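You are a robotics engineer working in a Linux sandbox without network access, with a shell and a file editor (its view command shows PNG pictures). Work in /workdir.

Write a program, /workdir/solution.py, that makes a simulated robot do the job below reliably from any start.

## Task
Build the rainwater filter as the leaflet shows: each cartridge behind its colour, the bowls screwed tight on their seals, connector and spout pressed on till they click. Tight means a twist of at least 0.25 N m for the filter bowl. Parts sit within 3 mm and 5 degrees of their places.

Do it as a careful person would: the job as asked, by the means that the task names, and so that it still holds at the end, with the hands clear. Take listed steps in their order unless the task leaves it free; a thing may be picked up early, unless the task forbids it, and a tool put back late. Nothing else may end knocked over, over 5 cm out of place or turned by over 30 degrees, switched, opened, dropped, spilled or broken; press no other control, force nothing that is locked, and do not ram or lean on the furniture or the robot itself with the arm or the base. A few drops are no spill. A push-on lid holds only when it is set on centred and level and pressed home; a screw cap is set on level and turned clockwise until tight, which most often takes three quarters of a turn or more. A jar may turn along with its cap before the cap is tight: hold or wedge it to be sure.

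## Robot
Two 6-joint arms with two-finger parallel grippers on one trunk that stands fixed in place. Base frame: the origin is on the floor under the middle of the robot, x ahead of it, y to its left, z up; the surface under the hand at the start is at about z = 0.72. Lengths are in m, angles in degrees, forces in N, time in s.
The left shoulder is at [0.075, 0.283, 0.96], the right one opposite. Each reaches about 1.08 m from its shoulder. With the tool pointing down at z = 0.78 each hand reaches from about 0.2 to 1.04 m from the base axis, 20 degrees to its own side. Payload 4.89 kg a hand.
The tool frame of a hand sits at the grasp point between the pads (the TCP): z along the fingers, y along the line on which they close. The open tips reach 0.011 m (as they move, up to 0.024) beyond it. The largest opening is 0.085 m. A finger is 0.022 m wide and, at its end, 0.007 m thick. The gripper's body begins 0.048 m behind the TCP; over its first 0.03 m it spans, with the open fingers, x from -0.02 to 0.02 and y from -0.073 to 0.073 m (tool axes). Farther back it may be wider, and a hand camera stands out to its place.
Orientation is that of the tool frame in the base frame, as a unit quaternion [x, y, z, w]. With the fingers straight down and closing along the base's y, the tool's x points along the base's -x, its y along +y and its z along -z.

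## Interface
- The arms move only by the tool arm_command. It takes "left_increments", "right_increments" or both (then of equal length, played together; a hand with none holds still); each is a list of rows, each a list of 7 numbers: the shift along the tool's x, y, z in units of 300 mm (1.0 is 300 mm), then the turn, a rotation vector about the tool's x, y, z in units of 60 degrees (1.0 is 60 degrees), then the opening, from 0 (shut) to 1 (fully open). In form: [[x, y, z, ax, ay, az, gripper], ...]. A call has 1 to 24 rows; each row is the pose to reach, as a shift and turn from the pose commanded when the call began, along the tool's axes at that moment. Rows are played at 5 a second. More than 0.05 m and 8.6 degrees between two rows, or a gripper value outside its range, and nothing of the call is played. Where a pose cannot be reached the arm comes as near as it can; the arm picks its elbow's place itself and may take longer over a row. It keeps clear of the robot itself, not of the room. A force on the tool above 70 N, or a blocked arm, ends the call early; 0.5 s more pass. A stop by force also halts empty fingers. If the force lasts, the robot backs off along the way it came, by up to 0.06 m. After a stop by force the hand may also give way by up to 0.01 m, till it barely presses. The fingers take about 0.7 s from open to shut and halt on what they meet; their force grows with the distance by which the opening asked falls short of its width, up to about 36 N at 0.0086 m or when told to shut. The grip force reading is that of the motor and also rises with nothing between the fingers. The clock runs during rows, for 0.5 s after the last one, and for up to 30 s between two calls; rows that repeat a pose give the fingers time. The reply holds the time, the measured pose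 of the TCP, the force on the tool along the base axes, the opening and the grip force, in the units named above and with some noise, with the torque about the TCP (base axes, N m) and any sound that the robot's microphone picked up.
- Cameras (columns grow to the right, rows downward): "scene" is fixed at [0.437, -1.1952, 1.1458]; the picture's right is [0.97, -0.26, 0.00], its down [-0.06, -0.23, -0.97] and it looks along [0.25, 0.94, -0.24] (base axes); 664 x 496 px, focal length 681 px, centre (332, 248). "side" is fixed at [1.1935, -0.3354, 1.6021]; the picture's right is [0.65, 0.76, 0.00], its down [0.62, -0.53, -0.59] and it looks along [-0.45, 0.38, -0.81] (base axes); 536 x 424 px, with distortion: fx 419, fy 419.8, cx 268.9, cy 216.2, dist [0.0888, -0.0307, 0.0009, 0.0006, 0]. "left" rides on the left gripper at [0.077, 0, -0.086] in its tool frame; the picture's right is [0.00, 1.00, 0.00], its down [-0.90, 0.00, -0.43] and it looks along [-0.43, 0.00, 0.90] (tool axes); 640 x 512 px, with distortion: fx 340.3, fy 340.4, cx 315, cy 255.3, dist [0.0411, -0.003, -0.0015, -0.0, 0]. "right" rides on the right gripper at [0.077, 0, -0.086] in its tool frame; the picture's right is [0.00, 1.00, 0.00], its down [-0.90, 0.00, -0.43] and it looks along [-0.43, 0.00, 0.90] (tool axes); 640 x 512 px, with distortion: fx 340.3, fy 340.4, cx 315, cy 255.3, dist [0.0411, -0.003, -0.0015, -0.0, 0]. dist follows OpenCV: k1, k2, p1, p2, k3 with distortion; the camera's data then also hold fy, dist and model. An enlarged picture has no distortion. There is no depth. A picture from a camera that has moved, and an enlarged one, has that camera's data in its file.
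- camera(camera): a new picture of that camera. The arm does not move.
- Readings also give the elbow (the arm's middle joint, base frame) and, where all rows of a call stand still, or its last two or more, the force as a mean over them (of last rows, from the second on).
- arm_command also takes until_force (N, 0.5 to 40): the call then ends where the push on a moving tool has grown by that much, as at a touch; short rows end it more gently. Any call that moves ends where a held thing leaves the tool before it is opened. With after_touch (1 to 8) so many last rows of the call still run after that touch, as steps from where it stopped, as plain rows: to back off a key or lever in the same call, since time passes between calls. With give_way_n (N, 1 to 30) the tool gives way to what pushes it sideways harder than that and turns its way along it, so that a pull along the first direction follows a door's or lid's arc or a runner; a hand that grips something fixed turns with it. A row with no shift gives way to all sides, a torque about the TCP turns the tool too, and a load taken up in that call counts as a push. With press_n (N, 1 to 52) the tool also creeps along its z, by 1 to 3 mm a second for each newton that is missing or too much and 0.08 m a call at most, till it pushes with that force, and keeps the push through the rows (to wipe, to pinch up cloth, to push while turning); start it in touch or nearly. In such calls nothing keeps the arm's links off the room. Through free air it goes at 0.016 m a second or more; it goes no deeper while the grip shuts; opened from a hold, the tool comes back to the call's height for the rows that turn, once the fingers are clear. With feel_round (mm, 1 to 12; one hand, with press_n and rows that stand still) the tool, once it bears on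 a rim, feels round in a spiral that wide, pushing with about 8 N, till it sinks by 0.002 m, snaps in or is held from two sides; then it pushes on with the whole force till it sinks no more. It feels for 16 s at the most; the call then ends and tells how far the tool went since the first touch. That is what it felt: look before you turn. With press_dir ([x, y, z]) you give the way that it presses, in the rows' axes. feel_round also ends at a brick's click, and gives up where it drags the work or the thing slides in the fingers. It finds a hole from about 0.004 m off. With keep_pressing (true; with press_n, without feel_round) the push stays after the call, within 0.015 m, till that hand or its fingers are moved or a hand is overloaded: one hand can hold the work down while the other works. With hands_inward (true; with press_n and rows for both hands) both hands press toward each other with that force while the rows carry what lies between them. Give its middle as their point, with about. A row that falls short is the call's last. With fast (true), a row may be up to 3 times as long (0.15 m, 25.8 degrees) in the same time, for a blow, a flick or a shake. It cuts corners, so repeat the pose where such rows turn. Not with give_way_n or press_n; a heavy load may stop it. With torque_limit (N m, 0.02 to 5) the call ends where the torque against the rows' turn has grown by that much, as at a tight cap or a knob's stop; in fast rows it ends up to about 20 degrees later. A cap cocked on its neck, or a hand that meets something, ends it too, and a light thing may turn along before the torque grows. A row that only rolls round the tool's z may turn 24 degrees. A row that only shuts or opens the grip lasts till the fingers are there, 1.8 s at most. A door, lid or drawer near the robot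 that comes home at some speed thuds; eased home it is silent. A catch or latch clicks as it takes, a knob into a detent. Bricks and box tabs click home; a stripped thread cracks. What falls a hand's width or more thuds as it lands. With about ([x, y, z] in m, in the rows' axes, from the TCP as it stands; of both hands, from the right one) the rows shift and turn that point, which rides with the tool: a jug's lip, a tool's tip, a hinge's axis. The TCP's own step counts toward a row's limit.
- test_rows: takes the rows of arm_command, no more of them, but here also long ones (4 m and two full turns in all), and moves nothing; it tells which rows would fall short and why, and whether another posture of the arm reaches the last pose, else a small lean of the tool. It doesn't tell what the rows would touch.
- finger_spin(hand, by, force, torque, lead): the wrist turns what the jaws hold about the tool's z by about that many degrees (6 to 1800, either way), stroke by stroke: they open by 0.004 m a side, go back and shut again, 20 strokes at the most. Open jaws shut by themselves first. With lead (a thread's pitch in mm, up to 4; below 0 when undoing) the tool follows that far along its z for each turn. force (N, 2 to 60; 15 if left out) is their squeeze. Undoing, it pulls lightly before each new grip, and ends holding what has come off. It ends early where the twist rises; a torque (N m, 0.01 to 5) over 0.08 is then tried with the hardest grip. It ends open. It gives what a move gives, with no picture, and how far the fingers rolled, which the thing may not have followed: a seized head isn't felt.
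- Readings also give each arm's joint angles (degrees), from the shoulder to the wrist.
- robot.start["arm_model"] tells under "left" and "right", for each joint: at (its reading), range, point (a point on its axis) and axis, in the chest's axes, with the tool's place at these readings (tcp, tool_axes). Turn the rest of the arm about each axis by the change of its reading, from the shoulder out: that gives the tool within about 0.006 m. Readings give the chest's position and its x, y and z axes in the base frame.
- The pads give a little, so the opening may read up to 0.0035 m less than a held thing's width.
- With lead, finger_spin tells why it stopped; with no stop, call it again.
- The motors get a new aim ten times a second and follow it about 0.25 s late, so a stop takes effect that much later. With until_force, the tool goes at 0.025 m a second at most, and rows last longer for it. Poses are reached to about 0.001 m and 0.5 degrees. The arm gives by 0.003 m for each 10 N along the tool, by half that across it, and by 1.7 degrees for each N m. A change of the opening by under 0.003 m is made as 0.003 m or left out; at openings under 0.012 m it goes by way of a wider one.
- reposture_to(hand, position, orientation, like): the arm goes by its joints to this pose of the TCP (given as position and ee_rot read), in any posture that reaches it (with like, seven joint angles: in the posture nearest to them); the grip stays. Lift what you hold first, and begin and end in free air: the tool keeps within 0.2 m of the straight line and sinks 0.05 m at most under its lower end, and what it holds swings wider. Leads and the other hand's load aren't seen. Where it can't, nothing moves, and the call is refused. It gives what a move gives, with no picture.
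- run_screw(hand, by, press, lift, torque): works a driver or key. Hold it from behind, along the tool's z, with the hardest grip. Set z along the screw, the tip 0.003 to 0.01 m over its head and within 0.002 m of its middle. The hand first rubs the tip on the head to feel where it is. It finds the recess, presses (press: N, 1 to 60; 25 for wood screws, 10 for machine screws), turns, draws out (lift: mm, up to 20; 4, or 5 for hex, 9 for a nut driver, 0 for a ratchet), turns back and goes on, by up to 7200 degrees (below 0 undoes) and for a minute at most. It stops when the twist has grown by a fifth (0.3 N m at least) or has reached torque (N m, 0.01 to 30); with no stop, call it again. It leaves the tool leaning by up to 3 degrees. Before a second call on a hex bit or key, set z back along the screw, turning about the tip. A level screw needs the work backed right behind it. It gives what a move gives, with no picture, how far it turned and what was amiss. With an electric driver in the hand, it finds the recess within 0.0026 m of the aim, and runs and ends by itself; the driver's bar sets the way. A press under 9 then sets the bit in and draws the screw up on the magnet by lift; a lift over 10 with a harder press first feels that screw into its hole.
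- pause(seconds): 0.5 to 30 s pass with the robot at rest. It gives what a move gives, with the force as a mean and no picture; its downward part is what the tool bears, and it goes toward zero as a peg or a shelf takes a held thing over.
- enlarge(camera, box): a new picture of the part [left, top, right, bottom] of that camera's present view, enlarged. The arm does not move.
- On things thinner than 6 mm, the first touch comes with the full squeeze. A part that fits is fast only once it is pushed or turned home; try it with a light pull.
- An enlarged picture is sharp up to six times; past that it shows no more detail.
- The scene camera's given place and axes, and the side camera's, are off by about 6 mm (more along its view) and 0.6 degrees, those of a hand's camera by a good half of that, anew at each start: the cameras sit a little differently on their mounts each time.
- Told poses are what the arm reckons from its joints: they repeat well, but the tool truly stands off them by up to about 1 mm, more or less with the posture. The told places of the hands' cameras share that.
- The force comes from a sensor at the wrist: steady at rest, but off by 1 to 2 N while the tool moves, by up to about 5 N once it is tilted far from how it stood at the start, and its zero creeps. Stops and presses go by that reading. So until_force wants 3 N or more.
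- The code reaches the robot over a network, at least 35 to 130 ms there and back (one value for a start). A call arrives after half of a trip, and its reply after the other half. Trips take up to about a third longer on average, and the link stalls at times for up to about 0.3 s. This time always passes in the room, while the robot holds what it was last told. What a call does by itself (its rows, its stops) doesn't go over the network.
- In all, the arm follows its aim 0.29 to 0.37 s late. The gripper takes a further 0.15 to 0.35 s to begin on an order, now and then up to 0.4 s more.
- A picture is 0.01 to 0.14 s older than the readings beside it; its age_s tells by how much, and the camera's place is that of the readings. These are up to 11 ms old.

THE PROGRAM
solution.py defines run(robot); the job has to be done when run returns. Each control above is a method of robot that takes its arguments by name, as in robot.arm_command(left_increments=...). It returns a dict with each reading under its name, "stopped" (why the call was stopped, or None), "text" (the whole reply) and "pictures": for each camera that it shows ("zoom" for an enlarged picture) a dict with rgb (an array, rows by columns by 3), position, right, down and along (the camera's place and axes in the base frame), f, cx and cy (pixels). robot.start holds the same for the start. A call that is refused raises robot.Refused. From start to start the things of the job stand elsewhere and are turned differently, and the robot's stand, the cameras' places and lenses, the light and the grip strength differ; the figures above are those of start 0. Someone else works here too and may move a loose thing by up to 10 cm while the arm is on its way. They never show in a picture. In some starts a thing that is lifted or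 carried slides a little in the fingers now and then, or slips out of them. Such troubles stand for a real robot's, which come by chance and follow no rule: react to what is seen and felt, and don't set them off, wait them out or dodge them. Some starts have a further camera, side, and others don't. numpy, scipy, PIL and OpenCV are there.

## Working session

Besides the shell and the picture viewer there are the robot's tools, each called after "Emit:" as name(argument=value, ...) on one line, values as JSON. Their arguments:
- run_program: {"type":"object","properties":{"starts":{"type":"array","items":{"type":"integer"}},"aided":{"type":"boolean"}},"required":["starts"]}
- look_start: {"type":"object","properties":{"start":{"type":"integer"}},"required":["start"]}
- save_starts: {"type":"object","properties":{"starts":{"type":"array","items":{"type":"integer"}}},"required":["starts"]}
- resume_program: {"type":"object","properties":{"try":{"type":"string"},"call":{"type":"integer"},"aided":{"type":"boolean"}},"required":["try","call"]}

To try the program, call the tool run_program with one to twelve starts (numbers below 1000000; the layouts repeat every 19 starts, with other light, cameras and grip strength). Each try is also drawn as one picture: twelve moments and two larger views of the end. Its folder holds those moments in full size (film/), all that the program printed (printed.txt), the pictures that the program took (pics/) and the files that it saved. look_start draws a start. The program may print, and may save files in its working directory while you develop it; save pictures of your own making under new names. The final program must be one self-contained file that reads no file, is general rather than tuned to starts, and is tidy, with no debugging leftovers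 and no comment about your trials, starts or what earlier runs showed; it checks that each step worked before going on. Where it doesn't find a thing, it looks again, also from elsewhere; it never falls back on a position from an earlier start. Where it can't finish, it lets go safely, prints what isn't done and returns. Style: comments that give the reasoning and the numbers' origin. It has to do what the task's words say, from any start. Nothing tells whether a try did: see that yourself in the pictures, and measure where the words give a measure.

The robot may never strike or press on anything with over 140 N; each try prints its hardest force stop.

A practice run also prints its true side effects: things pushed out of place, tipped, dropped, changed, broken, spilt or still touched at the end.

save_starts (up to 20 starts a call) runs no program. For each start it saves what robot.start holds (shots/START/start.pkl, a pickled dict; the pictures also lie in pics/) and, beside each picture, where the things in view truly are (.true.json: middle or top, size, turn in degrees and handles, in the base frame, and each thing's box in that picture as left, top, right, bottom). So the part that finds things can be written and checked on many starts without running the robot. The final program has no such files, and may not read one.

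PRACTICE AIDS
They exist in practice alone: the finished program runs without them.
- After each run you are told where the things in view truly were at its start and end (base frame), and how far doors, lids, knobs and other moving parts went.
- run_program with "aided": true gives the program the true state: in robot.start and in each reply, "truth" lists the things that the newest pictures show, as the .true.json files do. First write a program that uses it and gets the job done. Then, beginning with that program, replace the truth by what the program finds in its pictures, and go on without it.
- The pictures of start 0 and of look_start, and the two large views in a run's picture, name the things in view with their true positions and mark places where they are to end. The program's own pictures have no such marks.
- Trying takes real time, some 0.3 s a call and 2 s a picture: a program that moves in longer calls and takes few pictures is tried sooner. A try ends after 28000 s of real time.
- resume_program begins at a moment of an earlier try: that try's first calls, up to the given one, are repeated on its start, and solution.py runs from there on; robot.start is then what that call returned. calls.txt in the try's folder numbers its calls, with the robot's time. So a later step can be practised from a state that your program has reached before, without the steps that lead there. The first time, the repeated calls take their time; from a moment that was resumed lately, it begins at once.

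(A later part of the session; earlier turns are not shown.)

```bash
cd /workdir/src; cat a_head.py b_arm.py c_shapes.py c_models.py d_view.py
```

```text
"""Builds the rainwater filter in the leaflet's order: seals, cartridges, bowls, hose connector, spout.

Lengths are in m, angles in degrees, forces in N. A pose is a 4 x 4 matrix in the robot's base frame.
A part's own frame has its origin in the middle of its underside and z along its axis; the spout's
arch points along its x, and so does the filter base from its inlet to its outlet.
"""
import functools
import itertools
from collections import namedtuple

import cv2
import numpy as np
from scipy.optimize import least_squares
from scipy.spatial import ConvexHull
from scipy.spatial.transform import Rotation

MM = 0.001
EX, EY, EZ = np.eye(3)
HANDS = ("left", "right")
TABLE = 0.72  # the height of the table top, from the task


class Trouble(Exception):
    """A step went wrong in a way that looking again and a new attempt may mend."""


# ---------------------------------------------------------------------------------------------
# Poses
# ---------------------------------------------------------------------------------------------

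def pose(position=(0, 0, 0), rotation=np.eye(3)):
    """One pose, or a stack of them if position or rotation is a stack."""
    position, rotation = np.asarray(position, float), np.asarray(rotation, float)
    T = np.zeros(np.broadcast_shapes(position.shape[:-1], rotation.shape[:-2]) + (4, 4))
    T[..., :3, :3], T[..., :3, 3], T[..., 3, 3] = rotation, position, 1
    return T


def spin(axis, degrees):
    vectors = np.asarray(degrees, float)[..., None] * axis
    matrices = Rotation.from_rotvec(vectors.reshape(-1, 3), degrees=True).as_matrix()
    return matrices.reshape(vectors.shape + (3,))


def turn(axis, degrees):
    return pose(rotation=spin(axis, degrees))


def nudge(six):
    """The pose for a shift (m) and a rotation vector (rad)."""
    return pose(six[:3], cv2.Rodrigues(np.array(six[3:], float))[0])


def inverse(T):
    back = np.swapaxes(T[..., :3, :3], -1, -2)
    return pose(-(back @ T[..., :3, 3:])[..., 0], back)


def carry(T, points):
    return points @ np.swapaxes(T[..., :3, :3], -1, -2) + T[..., None, :3, 3]


def shifted(T, vector):
    return pose(T[..., :3, 3] + vector, T[..., :3, :3])


def backed(T, distance):
    """A tool pose drawn back along its fingers."""
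    return T @ pose([0, 0, -distance])


def unit(v):
    return v / np.maximum(np.linalg.norm(v, axis=-1, keepdims=True), 1e-12)


def heading(v):
    return np.degrees(np.arctan2(v[..., 1], v[..., 0]))


def wrap(degrees):
    return (degrees + 180) % 360 - 180


def tilt_of(T):
    return np.degrees(np.arccos(np.clip(T[..., 2, 2], -1, 1)))


def gap(A, B):
    """Distance and angle between two poses."""
    cosine = (np.einsum("...ij,...ij", A[..., :3, :3], B[..., :3, :3]) - 1) / 2
    return np.linalg.norm(A[..., :3, 3] - B[..., :3, 3], axis=-1), np.degrees(np.arccos(np.clip(cosine, -1, 1)))


def blend(A, B, shares):
    """Poses on the straight way from A to B."""
    step = inverse(A) @ B
    vector = Rotation.from_matrix(step[:3, :3]).as_rotvec()
    shares = np.asarray(shares, float)[:, None]
    return A @ pose(shares * step[:3, 3], Rotation.from_rotvec(shares * vector).as_matrix())


def pointing(azimuth, lean):
    """Tool axes with the fingers leaning from straight down toward the azimuth, the camera trailing."""
    return spin(EZ, azimuth) @ spin(EY, -np.asarray(lean, float)) @ np.diag([-1.0, 1.0, -1.0])


def circle(count):
    angles = (np.arange(count) + 0.5) * 2 * np.pi / count
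    return np.stack([np.cos(angles), np.sin(angles), np.zeros(count)], axis=1)


def grid(*axes):
    return np.array(list(itertools.product(*axes)), float)


# ---------------------------------------------------------------------------------------------
# An arm's reach
# ---------------------------------------------------------------------------------------------

class Linkage:
    """Closed-form kinematics of one arm, elbow up, with its measures taken from robot.start["arm_model"].

    Its six angles are: the heading of the arm's plane, the upper arm from the vertical, the elbow's
    bend, the pitch of the last but one axis, the tool's lean out of the plane, and the tool's roll.
    """

    # The joints' ranges less a margin. A straight elbow cannot yield, and with the tool square to the
    # arm's plane the wrist spins wildly, so both are kept well away.
    LOW = np.array([-160, -60, 14, -60, -66, -171])
    HIGH = np.array([160, 105, 150, 110, 66, 171])

    def __init__(self, model, chest):
        points = np.array(model["point"]) + chest
        across = np.array(model["axis"][1])
        in_plane = lambda v: np.linalg.norm(v - (v @ across) * across)
        self.foot = points[0]
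        self.upper, self.fore = in_plane(points[3] - points[1]), in_plane(points[4] - points[3])
        self.offset = (points[5] - self.foot) @ across
        tcp, tool_z, fifth = np.array(model["tcp"]) + chest, np.array(model["tool_axes"][2]), unit(np.array(model["axis"][5]))
        self.wrist, self.tool = abs((tcp - points[5]) @ fifth), (tcp - points[5]) @ tool_z

    @staticmethod
    def _plane(angle):
        zero = np.zeros_like(angle)
        return np.stack([np.cos(angle), np.sin(angle), zero], -1), np.stack([-np.sin(angle), np.cos(angle), zero], -1)

    def angles(self, T):
        """Angles for tool poses; out of reach the elbow's bend comes out as 0."""
        x, z = T[..., :3, 0], T[..., :3, 2]
        centre = T[..., :3, 3] - self.tool * z - self.foot
        distance = np.hypot(centre[..., 0], centre[..., 1])
        plane = np.radians(heading(centre)) - np.arcsin(np.clip(self.offset / distance, -1, 1))
        out, across = self._plane(plane)
        fifth = unit(np.cross(z, across))
        joint = centre - self.wrist * fifth
        ahead, up = (joint * out).sum(-1), joint[..., 2]
        cosine = (ahead ** 2 + up ** 2 - self.upper ** 2 - self.fore ** 2) / (2 * self.upper * self.fore)
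        bend = np.arccos(np.clip(cosine, -1, 1))
        shoulder = np.arctan2(ahead, up) - np.arctan2(self.fore * np.sin(bend), self.upper + self.fore * np.cos(bend))
        pitch = np.arctan2(fifth[..., 2], (fifth * out).sum(-1))
        lean = np.arcsin(np.clip((z * across).sum(-1), -1, 1))
        roll = np.arctan2((np.cross(-fifth, x) * z).sum(-1), (-fifth * x).sum(-1))
        return np.degrees(np.stack([plane, shoulder, bend, pitch, lean, roll], -1))

    def joints(self, q):
        """Shoulder, elbow, the wrist's three joints and the tool pose for angles."""
        plane, shoulder, bend, pitch = (np.radians(q[..., i])[..., None] for i in range(4))
        out, across = self._plane(plane[..., 0])
        elbow = self.foot + self.upper * (np.sin(shoulder) * out + np.cos(shoulder) * EZ)
        first = elbow + self.fore * (np.sin(shoulder + bend) * out + np.cos(shoulder + bend) * EZ)
        second = first + self.offset * across
        centre = second + self.wrist * (np.cos(pitch) * out + np.sin(pitch) * EZ)
        axes = spin(EZ, q[..., 0]) @ spin(EY, -q[..., 3]) @ spin(EX, q[..., 4]) @ pointing(0, 0) @ spin(EZ, q[..., 5])
        places = np.stack([np.broadcast_to(self.foot, elbow.shape), elbow, first, second, centre], -2)
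        return places, pose(centre + self.tool * axes[..., 2], axes)

    def slack(self, T):
        """Degrees left to the nearest limit; negative for a pose out of reach."""
        q = self.angles(T)
        return np.minimum(q - self.LOW, self.HIGH - q).min(-1)


# ---------------------------------------------------------------------------------------------
# Solids: everything is made of boxes and cylinders, for seeing and for keeping clear alike
# ---------------------------------------------------------------------------------------------

class Shape:
    """Boxes and cylinders, each with a frame, half sizes, a form and a paint."""

    # A TUBE is a piece of a thin pipe, seen as one streak rather than by its edges.
    # A RING is a drum with a bore; its second half size is that of its wall.
    BOX, DRUM, TUBE, RING = range(4)

    def __init__(self, frames, halves, forms, paints):
        self.frames, self.halves, self.forms, self.paints = frames, halves, forms, paints

    def __len__(self):
        return len(self.forms)

    def __getitem__(self, rows):
        return Shape(self.frames[rows], self.halves[rows], self.forms[rows], self.paints[rows])

    def at(self, T):
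        return Shape(T @ self.frames, self.halves, self.forms, self.paints)

    def _local(self, points):
        """Points (m, 3) in each solid's frame: (solids, m, 3)."""
        return (points - self.frames[:, None, :3, 3]) @ self.frames[:, :3, :3]

    def distances(self, points):
        """Signed distance of points (m, 3) from each solid: (solids, m)."""
        x, y, z = np.moveaxis(np.abs(self._local(points)), -1, 0)
        hx, hy, hz = self.halves.T[..., None]
        a, b, c = np.where((self.forms == self.BOX)[:, None], x, np.hypot(x, y)) - hx, y - hy, z - hz
        b[self.forms != self.BOX] = -1
        rings = self.forms == self.RING
        b[rings] = -a[rings] - 2 * hy[rings]
        outside = np.sqrt(np.maximum(a, 0) ** 2 + np.maximum(b, 0) ** 2 + np.maximum(c, 0) ** 2)
        return outside + np.minimum(np.maximum(np.maximum(a, b), c), 0)

    def cast(self, eye, rays):
        """For unit rays (m, 3): how far each goes (inf for a miss), the solid that it hits and the normal there."""
        if not len(self):
            return np.full(len(rays), np.inf), np.zeros(len(rays), int), np.zeros_like(rays)
        o = self._local(eye[None])
        d = rays @ self.frames[:, :3, :3] + 1e-9
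        h = self.halves[:, None]
        enter, leave = (-np.sign(d) * h - o) / d, (np.sign(d) * h - o) / d
        a = d[..., 0] ** 2 + d[..., 1] ** 2
        b = d[..., 0] * o[..., 0] + d[..., 1] * o[..., 1]
        square = b * b - a * (o[..., 0] ** 2 + o[..., 1] ** 2 - h[..., 0] ** 2)
        root = np.sqrt(np.maximum(square, 0))
        curved = self.forms != self.BOX
        enter[curved, :, :2] = np.where(square > 0, (-b - root) / a, np.inf)[curved, :, None]
        leave[curved, :, :2] = ((-b + root) / a)[curved, :, None]
        for i in np.flatnonzero(self.forms == self.RING):  # a ray that comes in through the bore meets its far wall
            bore = h[i, 0, 0] - 2 * h[i, 0, 1]
            half_chord = np.sqrt(np.maximum(square[i] - a[i] * (h[i, 0, 0] ** 2 - bore ** 2), 0))
            inside = abs(enter[i].max(-1) * a[i] + b[i]) < half_chord
            enter[i, inside, 0] = ((half_chord - b[i]) / a[i])[inside]
        near = enter.max(-1)
        near[(near > leave.min(-1)) | (near < 0)] = np.inf
        solid, each = near.argmin(0), np.arange(len(rays))
        depth, face, d = near[solid, each], enter[solid, each].argmax(-1), d[solid, each]
        wall = (o[solid, 0] + np.minimum(depth, 9)[:, None] * d) * [1, 1, 0]
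        normal = np.where((curved[solid] & (face < 2))[:, None], unit(wall), -np.sign(d) * np.eye(3)[face])
        return depth, solid, (self.frames[solid, :3, :3] @ normal[..., None])[..., 0]

    def skin(self, spacing):
        """Points all over the surface, shuffled so that any slice of them is a fair sample."""
        points = []
        for frame, half, form in zip(self.frames, self.halves, self.forms):
            steps = [np.linspace(-h, h, int(np.ceil(2 * h / spacing)) + 1) for h in half]
            if form == self.BOX:
                local = grid(*steps)
                local = local[(np.abs(local) >= half - 1e-9).any(1)]
            elif form == self.RING:
                rim = circle(int(np.ceil(4 * np.pi * half[0] / spacing)))
                local = np.concatenate([rim * (half[0] - half[1] + x) + z * EZ for x, z in grid(steps[1], steps[2])])
            else:
                rim = circle(max(6, int(np.ceil(2 * np.pi * half[0] / spacing)))) * half[0]
                ends = grid(steps[0], steps[1], [-half[2], half[2]])
                local = np.concatenate([rim + z * EZ for z in steps[2]] + [ends[np.hypot(*ends.T[:2]) < half[0]]])
            points.append(carry(frame, local))
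        points = np.concatenate(points)
        return np.random.default_rng(0).permutation(points[self.distances(points).min(0) > -0.5 * MM])

    def outline(self, eye, spacing):
        """Points on the edges that may show from the eye, their directions, and the radius of a tube there."""
        rows = []
        for frame, (hx, hy, hz), form in zip(self.frames, self.halves, self.forms):
            half, lines = np.array([hx, hy, hz]), []
            if form == self.BOX:
                for i, (a, b) in itertools.product(range(3), grid([-1, 1], [-1, 1])):
                    lines.append((np.roll([0, a, b], i) * half, np.eye(3)[i], half[i]))
            elif form == self.TUBE:
                lines.append((np.zeros(3), EZ, max(hz, spacing / 2)))
            else:
                toward = carry(inverse(frame), eye[None])[0]
                spread = np.degrees(np.arccos(min(1, hx / (np.hypot(*toward[:2]) + 1e-9))))
                lines += [(spin(EZ, heading(toward) + s * spread)[:, 0] * hx, EZ, hz) for s in (-1, 1)]
            points, tangents = [], []
            for middle, direction, reach in lines:
                count = int(round(2 * reach / spacing))
                points.append(middle + ((np.arange(count) + 0.5) * 2 / max(count, 1) - 1)[:, None] * reach * direction)
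                tangents.append(np.tile(direction, (count, 1)))
            if form in (self.DRUM, self.RING):
                rim = circle(max(8, int(2 * np.pi * hx / spacing)))
                rims = grid((hx, hx - 2 * hy) if form == self.RING else (hx,), (-hz, hz) if hz > 0.3 * MM else (0,))
                points += [rim * radius + z * EZ for radius, z in rims]
                tangents += [np.cross(EZ, rim)] * len(rims)
            points = carry(frame, np.concatenate(points))
            radius = np.full(len(points), hx * (form == self.TUBE))
            rows.append(np.c_[points, np.concatenate(tangents) @ frame[:3, :3].T, radius])
        rows = np.concatenate(rows)
        return rows[:, :3], rows[:, 3:6], rows[:, 6]


def join(*shapes):
    return Shape(*(np.concatenate([getattr(s, field) for s in shapes]) for field in ("frames", "halves", "forms", "paints")))


def solid(frame, half, form, paint):
    return Shape(frame[None], np.array([half], float), np.array([form]), np.array([list(PAINTS).index(paint)]))


def between(a, b):
    """The frame midway between two points (mm), with z toward the second and x level or along x, and half their distance."""
    a, b = np.array(a) * MM, np.array(b) * MM
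    z = unit(b - a)
    x = EX if abs(z[0]) < 1e-6 else unit(np.cross(z, EZ if abs(z[2]) < 0.99 else EY))
    return pose((a + b) / 2, np.stack([x, np.cross(z, x), z], 1)), np.linalg.norm(b - a) / 2


# The makers below take millimetres, as the parts were measured.

def box(xs, ys, zs, paint):
    ranges = np.array([xs, ys, zs]) * MM
    return solid(pose(ranges.mean(1)), np.abs(ranges[:, 1] - ranges[:, 0]) / 2, Shape.BOX, paint)


def bar(a, b, width, thickness, paint):
    frame, reach = between(a, b)
    return solid(frame, [width * MM / 2, thickness * MM / 2, reach], Shape.BOX, paint)


def rod(a, b, diameter, paint, form=Shape.DRUM):
    frame, reach = between(a, b)
    return solid(frame, [diameter * MM / 2] * 2 + [reach], form, paint)


def drum(diameter, low, high, paint, x=0):
    return rod([x, 0, low], [x, 0, high], diameter, paint)


def ring(diameter, wall, height, paint):
    return solid(pose([0, 0, height * MM / 2]), np.array([diameter, wall, height]) * MM / 2, Shape.RING, paint)


def tube(points, diameter, paint):
    """Each piece runs a little past its ends, so that the bends close."""
    return join(*(rod(a - 0.08 * diameter * unit(b - a), b + 0.08 * diameter * unit(b - a), diameter, paint, Shape.TUBE)
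                  for a, b in zip(points[:-1], points[1:])))


# Colours as natural logarithms of their ratio to the table's wood, which cancels light and colour cast:
# brightness facing up, brightness facing sideways, red over green, blue over green, spread of these two.
PAINTS = dict(
    wood=(0, -0.5, 0, 0, 0.03), pale=(0.29, -0.5, -0.06, 0.01, 0.025), board=(0.1, -0.6, -0.045, -0.04, 0.025),
    paper=(0.3, 0.3, -0.13, 0.13, 0.04),
    white=(0.55, -0.05, -0.13, 0.13, 0.05), steel=(0.75, 0.1, -0.14, 0.16, 0.05), chrome=(0.5, -0.25, -0.12, 0.15, 0.06),
    grey=(-0.3, -0.8, -0.15, 0.2, 0.07), slate=(-0.36, -1.0, -0.23, 0.24, 0.06), black=(-1.15, -1.9, -0.16, 0.22, 0.15),
    hole=(-2.3, -2.3, -0.16, 0.2, 0.2), hand=(-1.9, -1.9, -0.1, 0.15, 0.15), clear=(0.07, -0.34, -0.28, 0.24, 0.08),
    blue=(-0.1, -1.15, -0.85, 0.73, 0.25), navy=(-0.7, -1.0, -0.8, 0.85, 0.3),
    red=(-0.45, -0.8, 0.85, -0.12, 0.3), orange=(-0.5, -0.9, 0.7, -0.95, 0.35))
NECKS = (-90, 0, 90)
PORT = 156


def cartridge_shape(paint):
    return join(drum(39.2, 0, 99.5, paint), drum(15, 99.5, 99.6, "hole"), drum(15, -0.1, 0, "hole"))


def spout_shape():
    bend = np.radians(np.linspace(0, 180, 9))
    arch = np.c_[27.6 * (1 - np.cos(bend)), 0 * bend, 100.2 + 27.6 * np.sin(bend)]
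    return join(drum(10, -0.1, 0, "hole"), drum(22.4, 0, 31.5, "chrome"), drum(21.9, 31.5, 32, "grey"), drum(18.7, 32, 33, "chrome"),
                tube(np.r_[[[0, 0, 33]], arch, [arch[-1] - 4 * EZ]], 8.5, "chrome"))


SHAPES = {
    "base": join(box([-179.2, 179.2], [-49.7, 49.7], [3, 28.8], "white"),
                 *(drum(48.9, 29, 45.8, "slate", x) for x in NECKS), *(drum(14, 50.5, 67.6, "white", x) for x in NECKS),
                 *(drum(14, 45.8, 50.5, "slate", x) for x in NECKS),
                 *(drum(21.8, 29, 35.5, "steel", x) for x in (-PORT, PORT)), drum(12.4, 35.5, 53, "steel", -PORT), drum(8.8, 35.5, 52.7, "steel", PORT)),
    "leaflet": join(bar([0, 0, 0], [0, 97, 265], 420, 2, "paper"), box([-210, 210], [0, 193], [0, 2], "paper")),
    "rest": join(box([-125, 125], [-35, 35], [0, 5], "board"), *(box([-125, 125], [11 * s, 17 * s], [5, 13], "pale") for s in (-1, 1))),
    "stand": join(drum(72, 0, 11.8, "board"), drum(72, 11.8, 12, "pale"), drum(9.5, 12, 29.5, "board")),
    "seal": ring(59.4, 4.4, 4.5, "red"),
    "white cartridge": cartridge_shape("white"),
    "blue cartridge": cartridge_shape("blue"),
    "black cartridge": cartridge_shape("black"),
    "bowl": join(drum(58.4, 0, 13, "navy"), drum(55.4, 13, 92, "clear"), drum(58.4, 92, 112.4, "navy"), drum(52.8, 112.4, 119, "clear")),
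    "connector": join(drum(29.8, 2.4, 21.5, "orange"), drum(25.2, 21.5, 39.4, "grey"), drum(12, 39.4, 56.3, "grey")),
    "spout": spout_shape(),
}


def tip_reach(width):
    """How far the fingertips stand beyond the TCP: they swing on links of 57 mm, from 11 mm when open to 24."""
    return (np.sqrt(57.15 ** 2 - (width / MM / 2 - 4.9) ** 2) - 32) * MM


def gripper_shape(width):
    half, tip = width / MM / 2, tip_reach(width) / MM
    outer = np.array([55 + 7 * half / 42.5, -63 - 24 * half / 42.5])
    parts = [box([-19, 19], [-20, 20], [-97, -48], "hand"), box([-30, 30], [-37, 37], [-97, -72], "hand"), drum(78, -150, -97, "hand"),
             box([-55, -37], [-18, 18], [-122, -80], "hand")]
    for s in (-1, 1):
        parts += [box([-11, 11], [s * half, s * (half + 7)], [tip - 38, tip], "hand"),
                  box([-8, 8], [s * (half + 7), s * (half + 13)], [tip - 38, tip - 6], "hand"),
                  bar([0, s * (half + 7), tip - 44], [0, s * (half + 30), tip - 51], 27, 13, "hand"),
                  bar([0, s * (half + 7.8), tip - 39], [0, s * 12.7, -77], 39, 12, "hand"),
                  bar([0, s * (half + 25.7), tip - 48], [0, s * outer[0], outer[1]], 27, 12, "hand"),
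                  bar([0, s * outer[0], outer[1]], [0, s * 30, -83], 27, 14, "hand")]
    return join(*parts)


# ---------------------------------------------------------------------------------------------
# Pictures
# ---------------------------------------------------------------------------------------------

def sample(image, uv):
    """Bilinear reading of an image at pixels uv (..., 2); cv2.remap takes under 32768 rows at once."""
    flat = uv.reshape(-1, 2).astype(np.float32)
    padded = np.zeros((-(-max(len(flat), 1) // 1024) * 1024, 2), np.float32)
    padded[:len(flat)] = flat
    values = cv2.remap(image, padded.reshape(-1, 1024, 2), None, cv2.INTER_LINEAR, borderMode=cv2.BORDER_REPLICATE)
    return values.reshape((-1,) + image.shape[2:])[:len(flat)].reshape(uv.shape[:-1] + image.shape[2:])


class View:
    """A picture with its camera (x to the right, y down, z along the line of sight) and the fingers that screen it."""

    def __init__(self, picture, screen=None):
        self.screen = screen
        self.rgb = np.ascontiguousarray(picture["rgb"], np.uint8)
        self.size = np.array(self.rgb.shape[1::-1])
        axes = np.array([picture["right"], picture["down"], picture["along"]], float).T
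        self.T = pose(picture["position"], Rotation.from_matrix(axes).as_matrix())
        self.focal = np.array([picture["f"], picture.get("fy", picture["f"])], float)
        self.centre = np.array([picture["cx"], picture["cy"]]) - 0.5  # told from the first pixel's corner
        self.dist = np.array(picture.get("dist", np.zeros(5)), float)

    @property
    def eye(self):
        return self.T[:3, 3]

    def project(self, points):
        """Pixels of points; those behind the camera or far outside its field land outside the picture."""
        local = (points - self.eye) @ self.T[:3, :3]
        x, y = np.moveaxis(np.clip(local[..., :2] / np.maximum(local[..., 2:], 1e-6), -1.6, 1.6), -1, 0)
        k1, k2, p1, p2, k3 = self.dist
        r2 = x * x + y * y
        radial = 1 + r2 * (k1 + r2 * (k2 + r2 * k3))
        bent = np.stack([x * radial + 2 * p1 * x * y + p2 * (r2 + 2 * x * x),
                         y * radial + 2 * p2 * x * y + p1 * (r2 + 2 * y * y)], -1)
        return bent * self.focal + self.centre

    def rays(self, uv):
        """Unit directions of pixels (n, 2) in the camera's axes."""
        flat = cv2.undistortPoints(((uv - self.centre) / self.focal)[:, None], np.eye(3), self.dist)[:, 0]
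        return unit(np.c_[flat, np.ones(len(flat))])

    def inside(self, uv, border=2):
        return ((uv >= border) & (uv <= self.size - 1 - border)).all(-1)

    def balance(self, tint):
        """Takes the colours relative to the table's wood, whose tint in this camera is about known."""
        colours = logs(cv2.resize(np.float32(self.rgb), None, fx=0.25, fy=0.25, interpolation=cv2.INTER_AREA)).reshape(-1, 3)
        weights = np.exp(-((colours[:, 1:] - tint) ** 2).sum(1) / (2 * 0.03 ** 2)) * (colours[:, 0] > np.log(40)) + 1e-3
        share = weights.sum() / (weights.sum() + 200)
        tint = tint + share * (np.average(colours[:, 1:], 0, weights) - tint)
        wood = np.r_[np.average(colours[:, 0], 0, weights), tint]
        self.colours = logs(cv2.GaussianBlur(np.float32(self.rgb), (0, 0), 0.7)) - np.float32(wood)
        self.tones = tones(logs(self.rgb) - np.float32(wood))


def logs(rgb):
    """Brightness, red over green and blue over green, as logarithms; the 6 keeps the grain of black in bounds."""
    r, g, b = np.moveaxis(np.log(np.float32(rgb) + 6), -1, 0)
    return np.stack([(r + g + b) / 3, r - g, b - g], -1)


def tones(colours):
    """The same on a linear scale, on which a blurred edge stays in its place; hue counts more, as shade leaves it alone."""
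    light, red, blue = np.moveaxis(colours, -1, 0)
    g = np.exp(light - (red + blue) / 3)
    r, b = g * np.exp(red), g * np.exp(blue)
    return np.stack([(r + g + b) / 3, 2 * (r - g), 2 * (b - g)], -1)


# ---------------------------------------------------------------------------------------------
# A hand camera sits up to 4 mm and 0.4 degrees off its told place: the table's grain tells how
# ---------------------------------------------------------------------------------------------

def grain_matches(views, centre):
    """For each pair of views, the points of the table at which they show the same piece of grain."""
    side = np.arange(-0.36, 0.36, MM)
    plane = np.stack([*np.meshgrid(side + centre[0], side + centre[1]), np.full((len(side),) * 2, TABLE)], -1)
    images, masks = [], []
    for view in views:
        uv = view.project(plane)
        grey = np.log(sample(view.rgb.mean(-1, dtype=np.float32), uv) + 8)
        grain = cv2.GaussianBlur(grey, (0, 0), 1) - cv2.GaussianBlur(grey, (0, 0), 4)
        grain /= np.sqrt(cv2.GaussianBlur(grain ** 2, (0, 0), 10)) + 0.004
        images.append(np.clip(128 + 45 * grain, 0, 255).astype(np.uint8))
        # The dark fingers, and the table where it is seen at a flat angle, are left out.
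        usable = view.inside(uv) & (grey > np.log(45)) & (unit(view.eye - plane)[..., 2] > 0.6)
        masks.append(np.pad(cv2.erode(np.uint8(usable), np.ones((25, 25)))[28:-28, 28:-28], 28))
    for i, j in itertools.combinations(range(len(views)), 2):
        corners = cv2.goodFeaturesToTrack(images[i], 150, 0.02, 14, mask=masks[i] * masks[j], blockSize=15)
        pairs = []
        for x, y in [] if corners is None else corners[:, 0].astype(int):
            # A patch of 29 mm is sought within 14 mm, twice what the camera's error can make.
            scores = cv2.matchTemplate(images[j][y - 28:y + 29, x - 28:x + 29], images[i][y - 14:y + 15, x - 14:x + 15],
                                       cv2.TM_CCOEFF_NORMED)
            _, score, _, (u, v) = cv2.minMaxLoc(scores)
            if score > 0.75:
                pairs.append([[x, y], [x + u - 14, y + v - 14]])
        if pairs:
            first, second = np.float32(pairs).swapaxes(0, 1).copy()
            second = cv2.calcOpticalFlowPyrLK(images[i], images[j], first, second, winSize=(29, 29), maxLevel=0,
                                              flags=cv2.OPTFLOW_USE_INITIAL_FLOW)[0]
            yield [(k, plane[0, 0] + np.c_[cells * MM, np.zeros(len(cells))]) for k, cells in ((i, first), (j, second))]


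def calibrate(views, centre):
    """Puts the views' cameras right. Gives the correction of the mount, the wood's tint and the number of good matches."""
    told = [view.T for view in views]
    spread = np.array([0.004] * 3 + [0.007] * 3 + [0.002])  # of the mount's shift and turn, and of the table's height
    errors = np.zeros(7)

    def misses(errors):
        def hit(k, rays):
            camera = told[k] @ nudge(errors[:6])
            rays = rays @ camera[:3, :3].T
            return camera[:2, 3] + rays[:, :2] * (TABLE + errors[6] - camera[2, 3]) / rays[:, 2:]
        return np.concatenate([hit(*a) - hit(*b) for a, b in sightings])

    for _ in range(2):
        matches = list(grain_matches(views, centre))
        if not matches:
            return np.eye(4), np.zeros(2), 0
        sightings = [[(k, carry(inverse(views[k].T), points)) for k, points in pair] for pair in matches]
        for scale in (4 * MM, 2 * MM, MM, MM / 2, MM / 2):  # false matches lose their weight step by step
            weights = 1 / (1 + (misses(errors) ** 2).sum(1, keepdims=True) / scale ** 2)
            errors = least_squares(lambda e: np.r_[(misses(e) * weights).ravel() / (2 * MM), e / spread], errors,
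                                   x_scale=spread, method="lm").x
        for view, camera in zip(views, told):
            view.T = camera @ nudge(errors[:6])
    wood = np.concatenate([sample(cv2.blur(np.float32(views[k].rgb), (9, 9)), views[k].project(points)) for (k, points), _ in matches])
    return nudge(errors[:6]), np.median(logs(wood), axis=0)[1:], (np.linalg.norm(misses(errors), axis=1) < MM).sum()
```

```bash
cd /workdir/src; cat e_see.py f_search.py g_hand.py
```

```text
# ---------------------------------------------------------------------------------------------
# Measuring a thing: its model's edges are laid onto the edges in the pictures
# ---------------------------------------------------------------------------------------------

PALETTE = np.array(list(PAINTS.values()))
CHROME, HAND, HOLE = (list(PAINTS).index(paint) for paint in ("chrome", "hand", "hole"))
WINDOW = np.arange(-4.5, 5)  # the steps across an edge at which model and picture are compared


def in_sight(scene, eye, points, slack=0.01):
    """The solids that lie in the cone from the eye round these points."""
    rays = unit(points - eye)
    middle = unit(rays.mean(0))
    toward = scene.frames[:, :3, 3] - eye
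    distance = np.linalg.norm(toward, axis=1)
    size = np.arcsin(np.minimum(1, (np.linalg.norm(scene.halves, axis=1) + slack) / distance))
    return scene[np.arccos(np.clip(toward @ middle / distance, -1, 1)) < size + np.arccos(np.clip((rays @ middle).min(), -1, 1))]


def render(scene, eye, points):
    """Colour, distance and paint of what should be seen toward each point; behind all things lies the wood."""
    rays = unit(points - eye)
    scene = in_sight(scene, eye, points)
    depth, solid, normal = scene.cast(eye, rays)
    hit = np.isfinite(depth)
    paint = np.r_[scene.paints, 0][np.where(hit, solid, -1)]
    up, side, red, blue, _ = PALETTE[paint].T
    lit = np.where(hit, np.clip(normal[:, 2], 0, 1), 1)
    # Chrome is bright where it mirrors the sky, and dull and wood-coloured where it mirrors the table.
    sky = (rays - 2 * (rays * normal).sum(1, keepdims=True) * normal)[:, 2]
    lit = np.where(paint == CHROME, np.interp(sky, [-1, 0.1, 0.45, 0.85], [-0.22, 0.13, 0.36, 1.07]), lit)
    hue = np.where(paint == CHROME, np.interp(sky, [-0.8, 0.5], [-0.3, 1]), 1)
    return np.stack([side + lit * (up - side), hue * red, hue * blue], -1), depth, paint


class Edges:
    """Short cuts across a shape's visible edges in one view, each matched with the picture at many offsets."""

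    def __init__(self, shape, others, view, tolerance):
        distance = np.linalg.norm(shape.frames[:, :3, 3].mean(0) - view.eye)
        spacing = max(3 * distance / view.focal[0], shape.halves.max(1).sum() / 80, 1.5 * MM)
        points, tangents, radii = shape.outline(view.eye, spacing)
        scene = join(shape, others, view.screen)
        distance = np.linalg.norm(points - view.eye, axis=1)
        seen = view.inside(view.project(points), 8) & (np.linalg.norm(np.cross(tangents, unit(points - view.eye)), axis=1) > 0.25)
        if seen.any():
            seen[seen] = render(scene, view.eye, points[seen])[1] > (distance - 4 * radii - 1.5 * MM)[seen]
        points, tangents, radii, distance = points[seen], tangents[seen], radii[seen], distance[seen]
        self.points, self.across = points, unit(np.cross(tangents, points - view.eye))
        self.steps = np.maximum(np.maximum(distance / view.focal[0], radii / 3), 0.25 * MM)
        reach = int(min(25, tolerance / np.median(self.steps) + 2)) if len(points) else 2
        self.offsets = np.arange(-reach, reach + 1)
        self.scores, self.clear = np.zeros((0, len(self.offsets))), np.zeros(0)
        if len(points):
            self._compare(scene, view)

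    def _cuts(self, steps):
        return self.points[:, None] + (self.steps[:, None] * steps)[..., None] * self.across[:, None]

    def _compare(self, scene, view):
        colours, _, paints = render(scene, view.eye, self._cuts(WINDOW).reshape(-1, 3))
        expected = tones(colours).reshape(-1, len(WINDOW), 3) @ np.eye(3)
        expected -= expected.mean(1, keepdims=True)
        contrast = np.sqrt((expected ** 2).sum((1, 2)) / len(WINDOW))
        keep = (contrast > 0.1) & (paints.reshape(-1, len(WINDOW)) != HAND).all(1)
        self.points, self.across, self.steps = self.points[keep], self.across[keep], self.steps[keep]
        expected, contrast = expected[keep], contrast[keep]
        seen = sample(view.tones, view.project(self._cuts(np.arange(WINDOW[0] + self.offsets[0], WINDOW[-1] + self.offsets[-1] + 1))))
        seen = np.lib.stride_tricks.sliding_window_view(seen, len(WINDOW), axis=1)
        seen = seen - seen.mean(-1, keepdims=True)
        # A correlation, damped where the picture has far less contrast than there should be: that is grain.
        self.scores = (np.einsum("nwc,nocw->no", expected, seen) / len(WINDOW) / contrast[:, None]
                       / np.sqrt((seen ** 2).mean(-1).sum(-1) + (0.3 * contrast[:, None]) ** 2))
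        self.clear = np.minimum(contrast / 0.3, 1)

    def best(self, guess, spread):
        """For each cut the offset (m) and the score of the best match near the guess."""
        off = (self.offsets * self.steps[:, None] - guess[:, None]) / (spread + 1.5 * self.steps[:, None])
        peak = np.pad((self.scores[:, 1:-1] >= self.scores[:, :-2]) & (self.scores[:, 1:-1] > self.scores[:, 2:]), [(0, 0), (1, 1)])
        rated = np.where(peak, np.maximum(self.scores, 0) * np.exp(-off ** 2 / 4), 0)
        each, index = np.arange(len(rated)), np.clip(rated.argmax(1), 1, len(self.offsets) - 2)
        before, at, after = (self.scores[each, index + k] for k in (-1, 0, 1))
        fraction = np.clip((after - before) / np.maximum(4 * at - 2 * before - 2 * after, 1e-6), -0.5, 0.5)
        return (self.offsets[index] + fraction) * self.steps, np.where(rated.max(1) > 0, at, 0)


def resemblance(shape, others, views, tolerance):
    """How well (0 to 1) a shape's edges show in the pictures as it stands: a quick test of many guesses."""
    found = [Edges(shape, others, view, tolerance) for view in views]
    return sum(e.best(0 * e.steps, tolerance)[1] @ e.clear for e in found) / (sum(e.clear.sum() for e in found) + 5)


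def twists(frame, shifts, turns):
    """Ways in which a thing may be off: shifts (mm) along, and turns (degrees) about, a frame's axes."""
    axes = frame[:3, :3].T
    spins = axes * np.radians(turns)[:, None]
    return np.r_[np.c_[axes * np.array(shifts)[:, None] * MM, 0 * axes], np.c_[np.cross(frame[:3, 3], spins), spins]]


def fit(shape, T, freedom, others, views, tolerance):
    """Refines a pose that is good to about the tolerance. Gives it with the match's quality (0 to 1) and weight."""
    total = np.zeros(len(freedom))
    for spread in [tolerance / 2 ** k for k in range(5) if tolerance / 2 ** k > 1.4 * MM] + [MM]:
        found = [e for e in (Edges(shape.at(T), others, view, spread) for view in views) if len(e.points)]
        if not found:
            return T, 0, 0
        points, across, steps, clear = (np.concatenate([getattr(e, name) for e in found]) for name in ("points", "across", "steps", "clear"))
        slopes = np.c_[across, np.cross(points, across)] @ freedom.T
        cuts = np.cumsum([len(e.points) for e in found])[:-1]
        change = np.zeros(len(freedom))
        for share in (1, 0.7, 0.5, 0.35, 0.25):
            guess = slopes @ change
            offsets, scores = np.concatenate([e.best(g, share * spread) for e, g in zip(found, np.split(guess, cuts))], axis=1)
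            # Neighbouring cuts share their errors, so each counts as good to 2 steps + 0.5 mm only.
            weights = clear * scores ** 3 / (2 * steps + 0.5 * MM) ** 2 / (1 + ((offsets - guess) / (share * spread + 0.7 * steps)) ** 2)
            change = np.linalg.solve((slopes.T * weights) @ slopes + np.eye(len(freedom)), (slopes.T * weights) @ offsets - total)
        total += change
        T = screwed(change @ freedom, T)
    agree = scores * np.exp(-((offsets - slopes @ change) / (steps + 0.7 * MM)) ** 2 / 2)
    return T, np.average(agree, weights=clear), clear.sum()


def screwed(twist, T):
    """The pose after a small motion, given as the speed of the base frame's origin and a rotation vector."""
    position = T[:3, 3] + twist[:3] + np.cross(twist[3:], T[:3, 3])
    return pose(position, cv2.Rodrigues(twist[3:])[0] @ T[:3, :3])


# ---------------------------------------------------------------------------------------------
# Finding a thing: where do all the pictures show its colours, and not round about?
# ---------------------------------------------------------------------------------------------

def likeness(colours, paints):
    """How well (0 to 1) each colour fits one of the paints rather than the wood, in any shade and at any camera's saturation."""
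    fits = []
    for up, side, red, blue, spread in PALETTE[[0, *np.unique(paints)]].astype(np.float32):
        shade = np.maximum(np.maximum(colours[..., 0] - up, side - colours[..., 0]) - 0.2, 0)
        scale = np.clip((colours[..., 1] * red + colours[..., 2] * blue) / (red ** 2 + blue ** 2 + 1e-6), 0.65, 1.25)
        miss = ((colours[..., 1] - scale * red) ** 2 + (colours[..., 2] - scale * blue) ** 2) / spread ** 2 + (shade / 0.2) ** 2
        fits.append(np.exp(-miss / 2))
    best = np.max(fits[1:], axis=0)
    return 1.2 * best / (best + fits[0] + 0.2)


def evidence(view, paints, known):
    """An image of the likeness to the paints, and of where that tells nothing: on the hand and on known things of like paint."""
    alike = likeness(PALETTE[:, [0, 2, 3]], paints) > 0.3
    masks = join(view.screen, known[alike[known.paints] | (known.forms >= Shape.TUBE)])
    coarse = view.size // 8
    pixels = (grid(range(coarse[1]), range(coarse[0]))[:, ::-1] + 0.5) * view.size / coarse
    hidden = np.isfinite(masks.cast(view.eye, view.rays(pixels) @ view.T[:3, :3].T)[0]).reshape(coarse[::-1])
    free = (cv2.resize(np.float32(hidden), tuple(view.size)) < 0.05).astype(np.float32)
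    return np.dstack([likeness(view.colours, paints) * free, free])


def candidates(shape, stances, known, views, centre, radius):
    """The likeliest poses within the radius, best first. Each stance is a pose at the origin, with its possible headings."""
    images = [evidence(view, shape.paints[shape.paints != HOLE], known) for view in views]
    cell = np.clip(np.sort(shape.halves, axis=1)[:, 1].max() / 6, 2.5 * MM, 8 * MM)
    size = np.linalg.norm(shape.skin(0.02), axis=1).max() + 6 * cell
    side, patch = (cell * np.arange(-int(r / cell), int(r / cell) + 1) for r in (radius + size, size))
    cells, near = (np.stack([*np.meshgrid(a, a), np.zeros((len(a), len(a)))], -1) for a in (side, patch))
    cells[..., :2] += centre[:2]
    found = []
    for stance, headings in stances:
        heights = shape.at(stance).skin(0.01)[:, 2]
        count = int(min(4, np.ptp(heights) / 0.025 + 1))
        layers = np.quantile(heights, (np.arange(count) + 0.5) / count)
        hulls, kernels = [], []
        for z in layers:
            total = np.zeros(cells.shape[:2] + (2,), np.float32)
            for view, image in zip(views, images):
                uv = view.project(cells + z * EZ)
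                total += sample(image, uv) * view.inside(uv)[..., None]
            hulls.append((total[..., 0] / (total[..., 1] + 0.3)) ** 2)  # squared, to favour what every view agrees on
            distance = shape.at(stance).distances(near.reshape(-1, 3) + z * EZ).min(0).reshape(near.shape[:2])
            kernels.append(np.float32(np.dstack([distance < cell / 3, (distance > 2 * cell) & (distance < 5 * cell)])))
        best, best_heading = np.full(cells.shape[:2], -1.0), np.zeros(cells.shape[:2])
        for angle in headings:
            matrix = cv2.getRotationMatrix2D((len(patch) // 2,) * 2, -float(angle), 1)
            turned = (cv2.warpAffine(kernel, matrix, kernel.shape[:2]) for kernel in kernels)
            score = np.mean([cv2.filter2D(hull, -1, k[..., 0] / (k[..., 0].sum() + 1e-3) - k[..., 1] / (k[..., 1].sum() + 1e-3))
                             for hull, k in zip(hulls, turned)], axis=0)
            best_heading[score > best] = angle
            best = np.maximum(best, score)
        best[np.linalg.norm(cells[..., :2] - centre[:2], axis=-1) > radius] = -1
        for row, column in np.argwhere((best == cv2.dilate(best, np.ones((9, 9)))) & (best > 0.02)):
            found.append((best[row, column], pose(cells[row, column]) @ turn(EZ, best_heading[row, column]) @ stance))
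    return sorted(found, key=lambda item: -item[0])


def showing(scene, view, points):
    """Which points are in the picture, with none of the scene or the fingers before them."""
    seen = view.inside(view.project(points), 6)
    if seen.any():
        depth = render(join(scene, view.screen), view.eye, points[seen])[1]
        seen[seen] = depth > np.linalg.norm(points[seen] - view.eye, axis=1) - 2 * MM
    return seen


def agreement(shape, others, views):
    """How well (0 to 1) the pictures show a shape's paints where it should be seen, and how many points tell so."""
    points = shape.skin(0.008)[:300]
    paints = shape.paints[shape.paints != HOLE]
    values = np.concatenate([likeness(sample(view.colours, view.project(points)), paints)[showing(join(shape, others), view, points)]
                             for view in views])
    return values.sum() / max(len(values), 1), len(values)


# ---------------------------------------------------------------------------------------------
# One arm with its gripper and camera
# ---------------------------------------------------------------------------------------------

def paced(path, step, degrees=7.5):
    """Rows along a dense path, within the limits of 50 mm and 8.6 degrees a row, with a gentle start and end."""
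    distances, angles = gap(path[:-1], path[1:])
    progress = np.r_[0, np.cumsum(np.maximum(distances / step, angles / degrees))]
    count = max(1, int(np.ceil(progress[-1])))
    shares = np.r_[np.arange(count) + 0.5, count] / count if count > 2 else np.arange(1, count + 1) / count
    return path[np.r_[np.searchsorted(progress, shares[:-1] * progress[-1]), -1].astype(int)]


def straight(A, B):
    return blend(A, B, np.linspace(0, 1, 300))


class Hand:
    """Rows are relative to the commanded pose, which no reply tells: aim keeps track of it."""

    def __init__(self, robot, side):
        self.robot, self.side, self.reply = robot, side, robot.start
        self.arm = Linkage(robot.start["arm_model"][side], np.array(robot.start["chest position"]))
        self.aim, self.opening = self.measured, self.width
        self.mount = inverse(self.measured) @ View(robot.start["pictures"][side]).T
        self.fix, self.tint = np.eye(4), None
        self.load, self.hold = None, None  # the thing in the fingers, and its pose in the tool's frame
        self.rests = 0  # how often the arm has come to rest since its aim was last lost
        self.sounds = ""

    def reading(self, name):
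        return np.array(self.reply[f"{self.side}_{name}"])

    @property
    def measured(self):
        return pose(self.reading("position"), Rotation.from_quat(self.reading("ee_rot")).as_matrix())

    @property
    def width(self):
        return float(self.reading("width"))

    def play(self, poses, opening=None, **options):
        """Plays poses as rows. Tells whether a touch or a twist, as asked for in the options, ended them."""
        self.opening = self.opening if opening is None else opening
        for chunk in np.array_split(poses, -(-len(poses) // 24)):
            steps = inverse(self.aim) @ chunk
            turns = Rotation.from_matrix(steps[:, :3, :3]).as_rotvec(degrees=True)
            for before, vector in zip(turns, turns[1:]):
                if before @ vector < -90 ** 2:  # past half a turn the vector must grow on, not flip
                    vector -= 360 * unit(vector)
            rows = np.c_[steps[:, :3, 3] / 0.3, turns / 60, np.full(len(chunk), min(self.opening / 0.085, 1))]
            try:
                self.reply = self.robot.arm_command(**{f"{self.side}_increments": rows.tolist()}, **options)
            except self.robot.Refused as refusal:
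                raise Trouble(f"a move was refused: {refusal}")
            stopped = self.reply["stopped"] or ""
            distance, angle = gap(chunk[-1], self.measured)
            astray = (distance > 0.015 or angle > 5) and "press_n" not in options  # more than the arm's lag explains
            self.aim, self.rests = (self.measured, 0) if stopped or astray or "press_n" in options else (chunk[-1], self.rests)
            self.sounds += "".join(line for line in self.reply["text"].splitlines() if "heard" in line)
            if self.load:
                self.load.T = self.measured @ self.hold
                if self.width < 2.5 * MM or "left the tool" in stopped:
                    self.load.lose()
                    self.load = None
                    raise Trouble("it slipped out of the fingers")
            if "asked" in stopped:
                return True
            if stopped or astray:
                raise Trouble(stopped or "the arm fell short")
        return False

    def settle(self, rows, opening=None):
        """Plays rows that end in free air and waits for the arm. It stops some 0.4 mm off, differently each time:
        the mean over its last stops tells the commanded pose best."""
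        self.play(np.r_[rows, rows[[-1, -1]]], opening)
        self.rests += 1
        self.aim = blend(self.aim, self.measured, [1 / min(self.rests, 4)])[0]

    def line(self, T, opening=None, step=0.025):
        self.settle(paced(straight(self.aim, T), step), opening)

    def feel(self, T, force=4, step=4 * MM):
        """Goes straight to a pose, slowly. Tells whether it touched something first."""
        rows = paced(straight(self.aim, T), step, 2)
        return self.play(np.r_[rows, rows[[-1]]], until_force=force)

    def press(self, force, rows):
        """Pushes straight down, however the tool stands."""
        self.play(self.aim[None].repeat(rows, 0), press_n=force, press_dir=(-self.aim[2, :3]).tolist())

    def grip(self, opening):
        self.play(self.aim[None], opening)
        self.play(self.aim[None])  # the fingers begin up to 0.75 s late

    def snap(self, centre=None, radius=None):
        """A picture, or an enlarged one of a ball in view."""
        tool = self.measured
        if centre is None:
            picture = self.robot.camera(camera=self.side)["pictures"][self.side]
        else:
            lens = View(self.robot.start["pictures"][self.side])
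            lens.T = tool @ self.mount
            half = lens.size / lens.size[1] * lens.focal * radius / np.linalg.norm(centre - lens.eye)
            corners = np.clip(np.clip(lens.project(centre), half, lens.size - half) + [-half, half], 0, lens.size)
            picture = self.robot.enlarge(camera=self.side, box=corners.astype(int).ravel().tolist())["pictures"]["zoom"]
        view = View(picture, gripper_shape(self.width).at(tool))
        # The picture's axes are told more finely than the tool's, but its place has an error of its own:
        # so the camera is hung on the tool's position, which is what the fingers go by.
        view.T[:3, 3] = tool[:3, 3] + view.T[:3, :3] @ self.mount[:3, :3].T @ self.mount[:3, 3]
        view.T, view.side = view.T @ self.fix, self.side
        if self.tint is not None:
            view.balance(self.tint)
        return view
```

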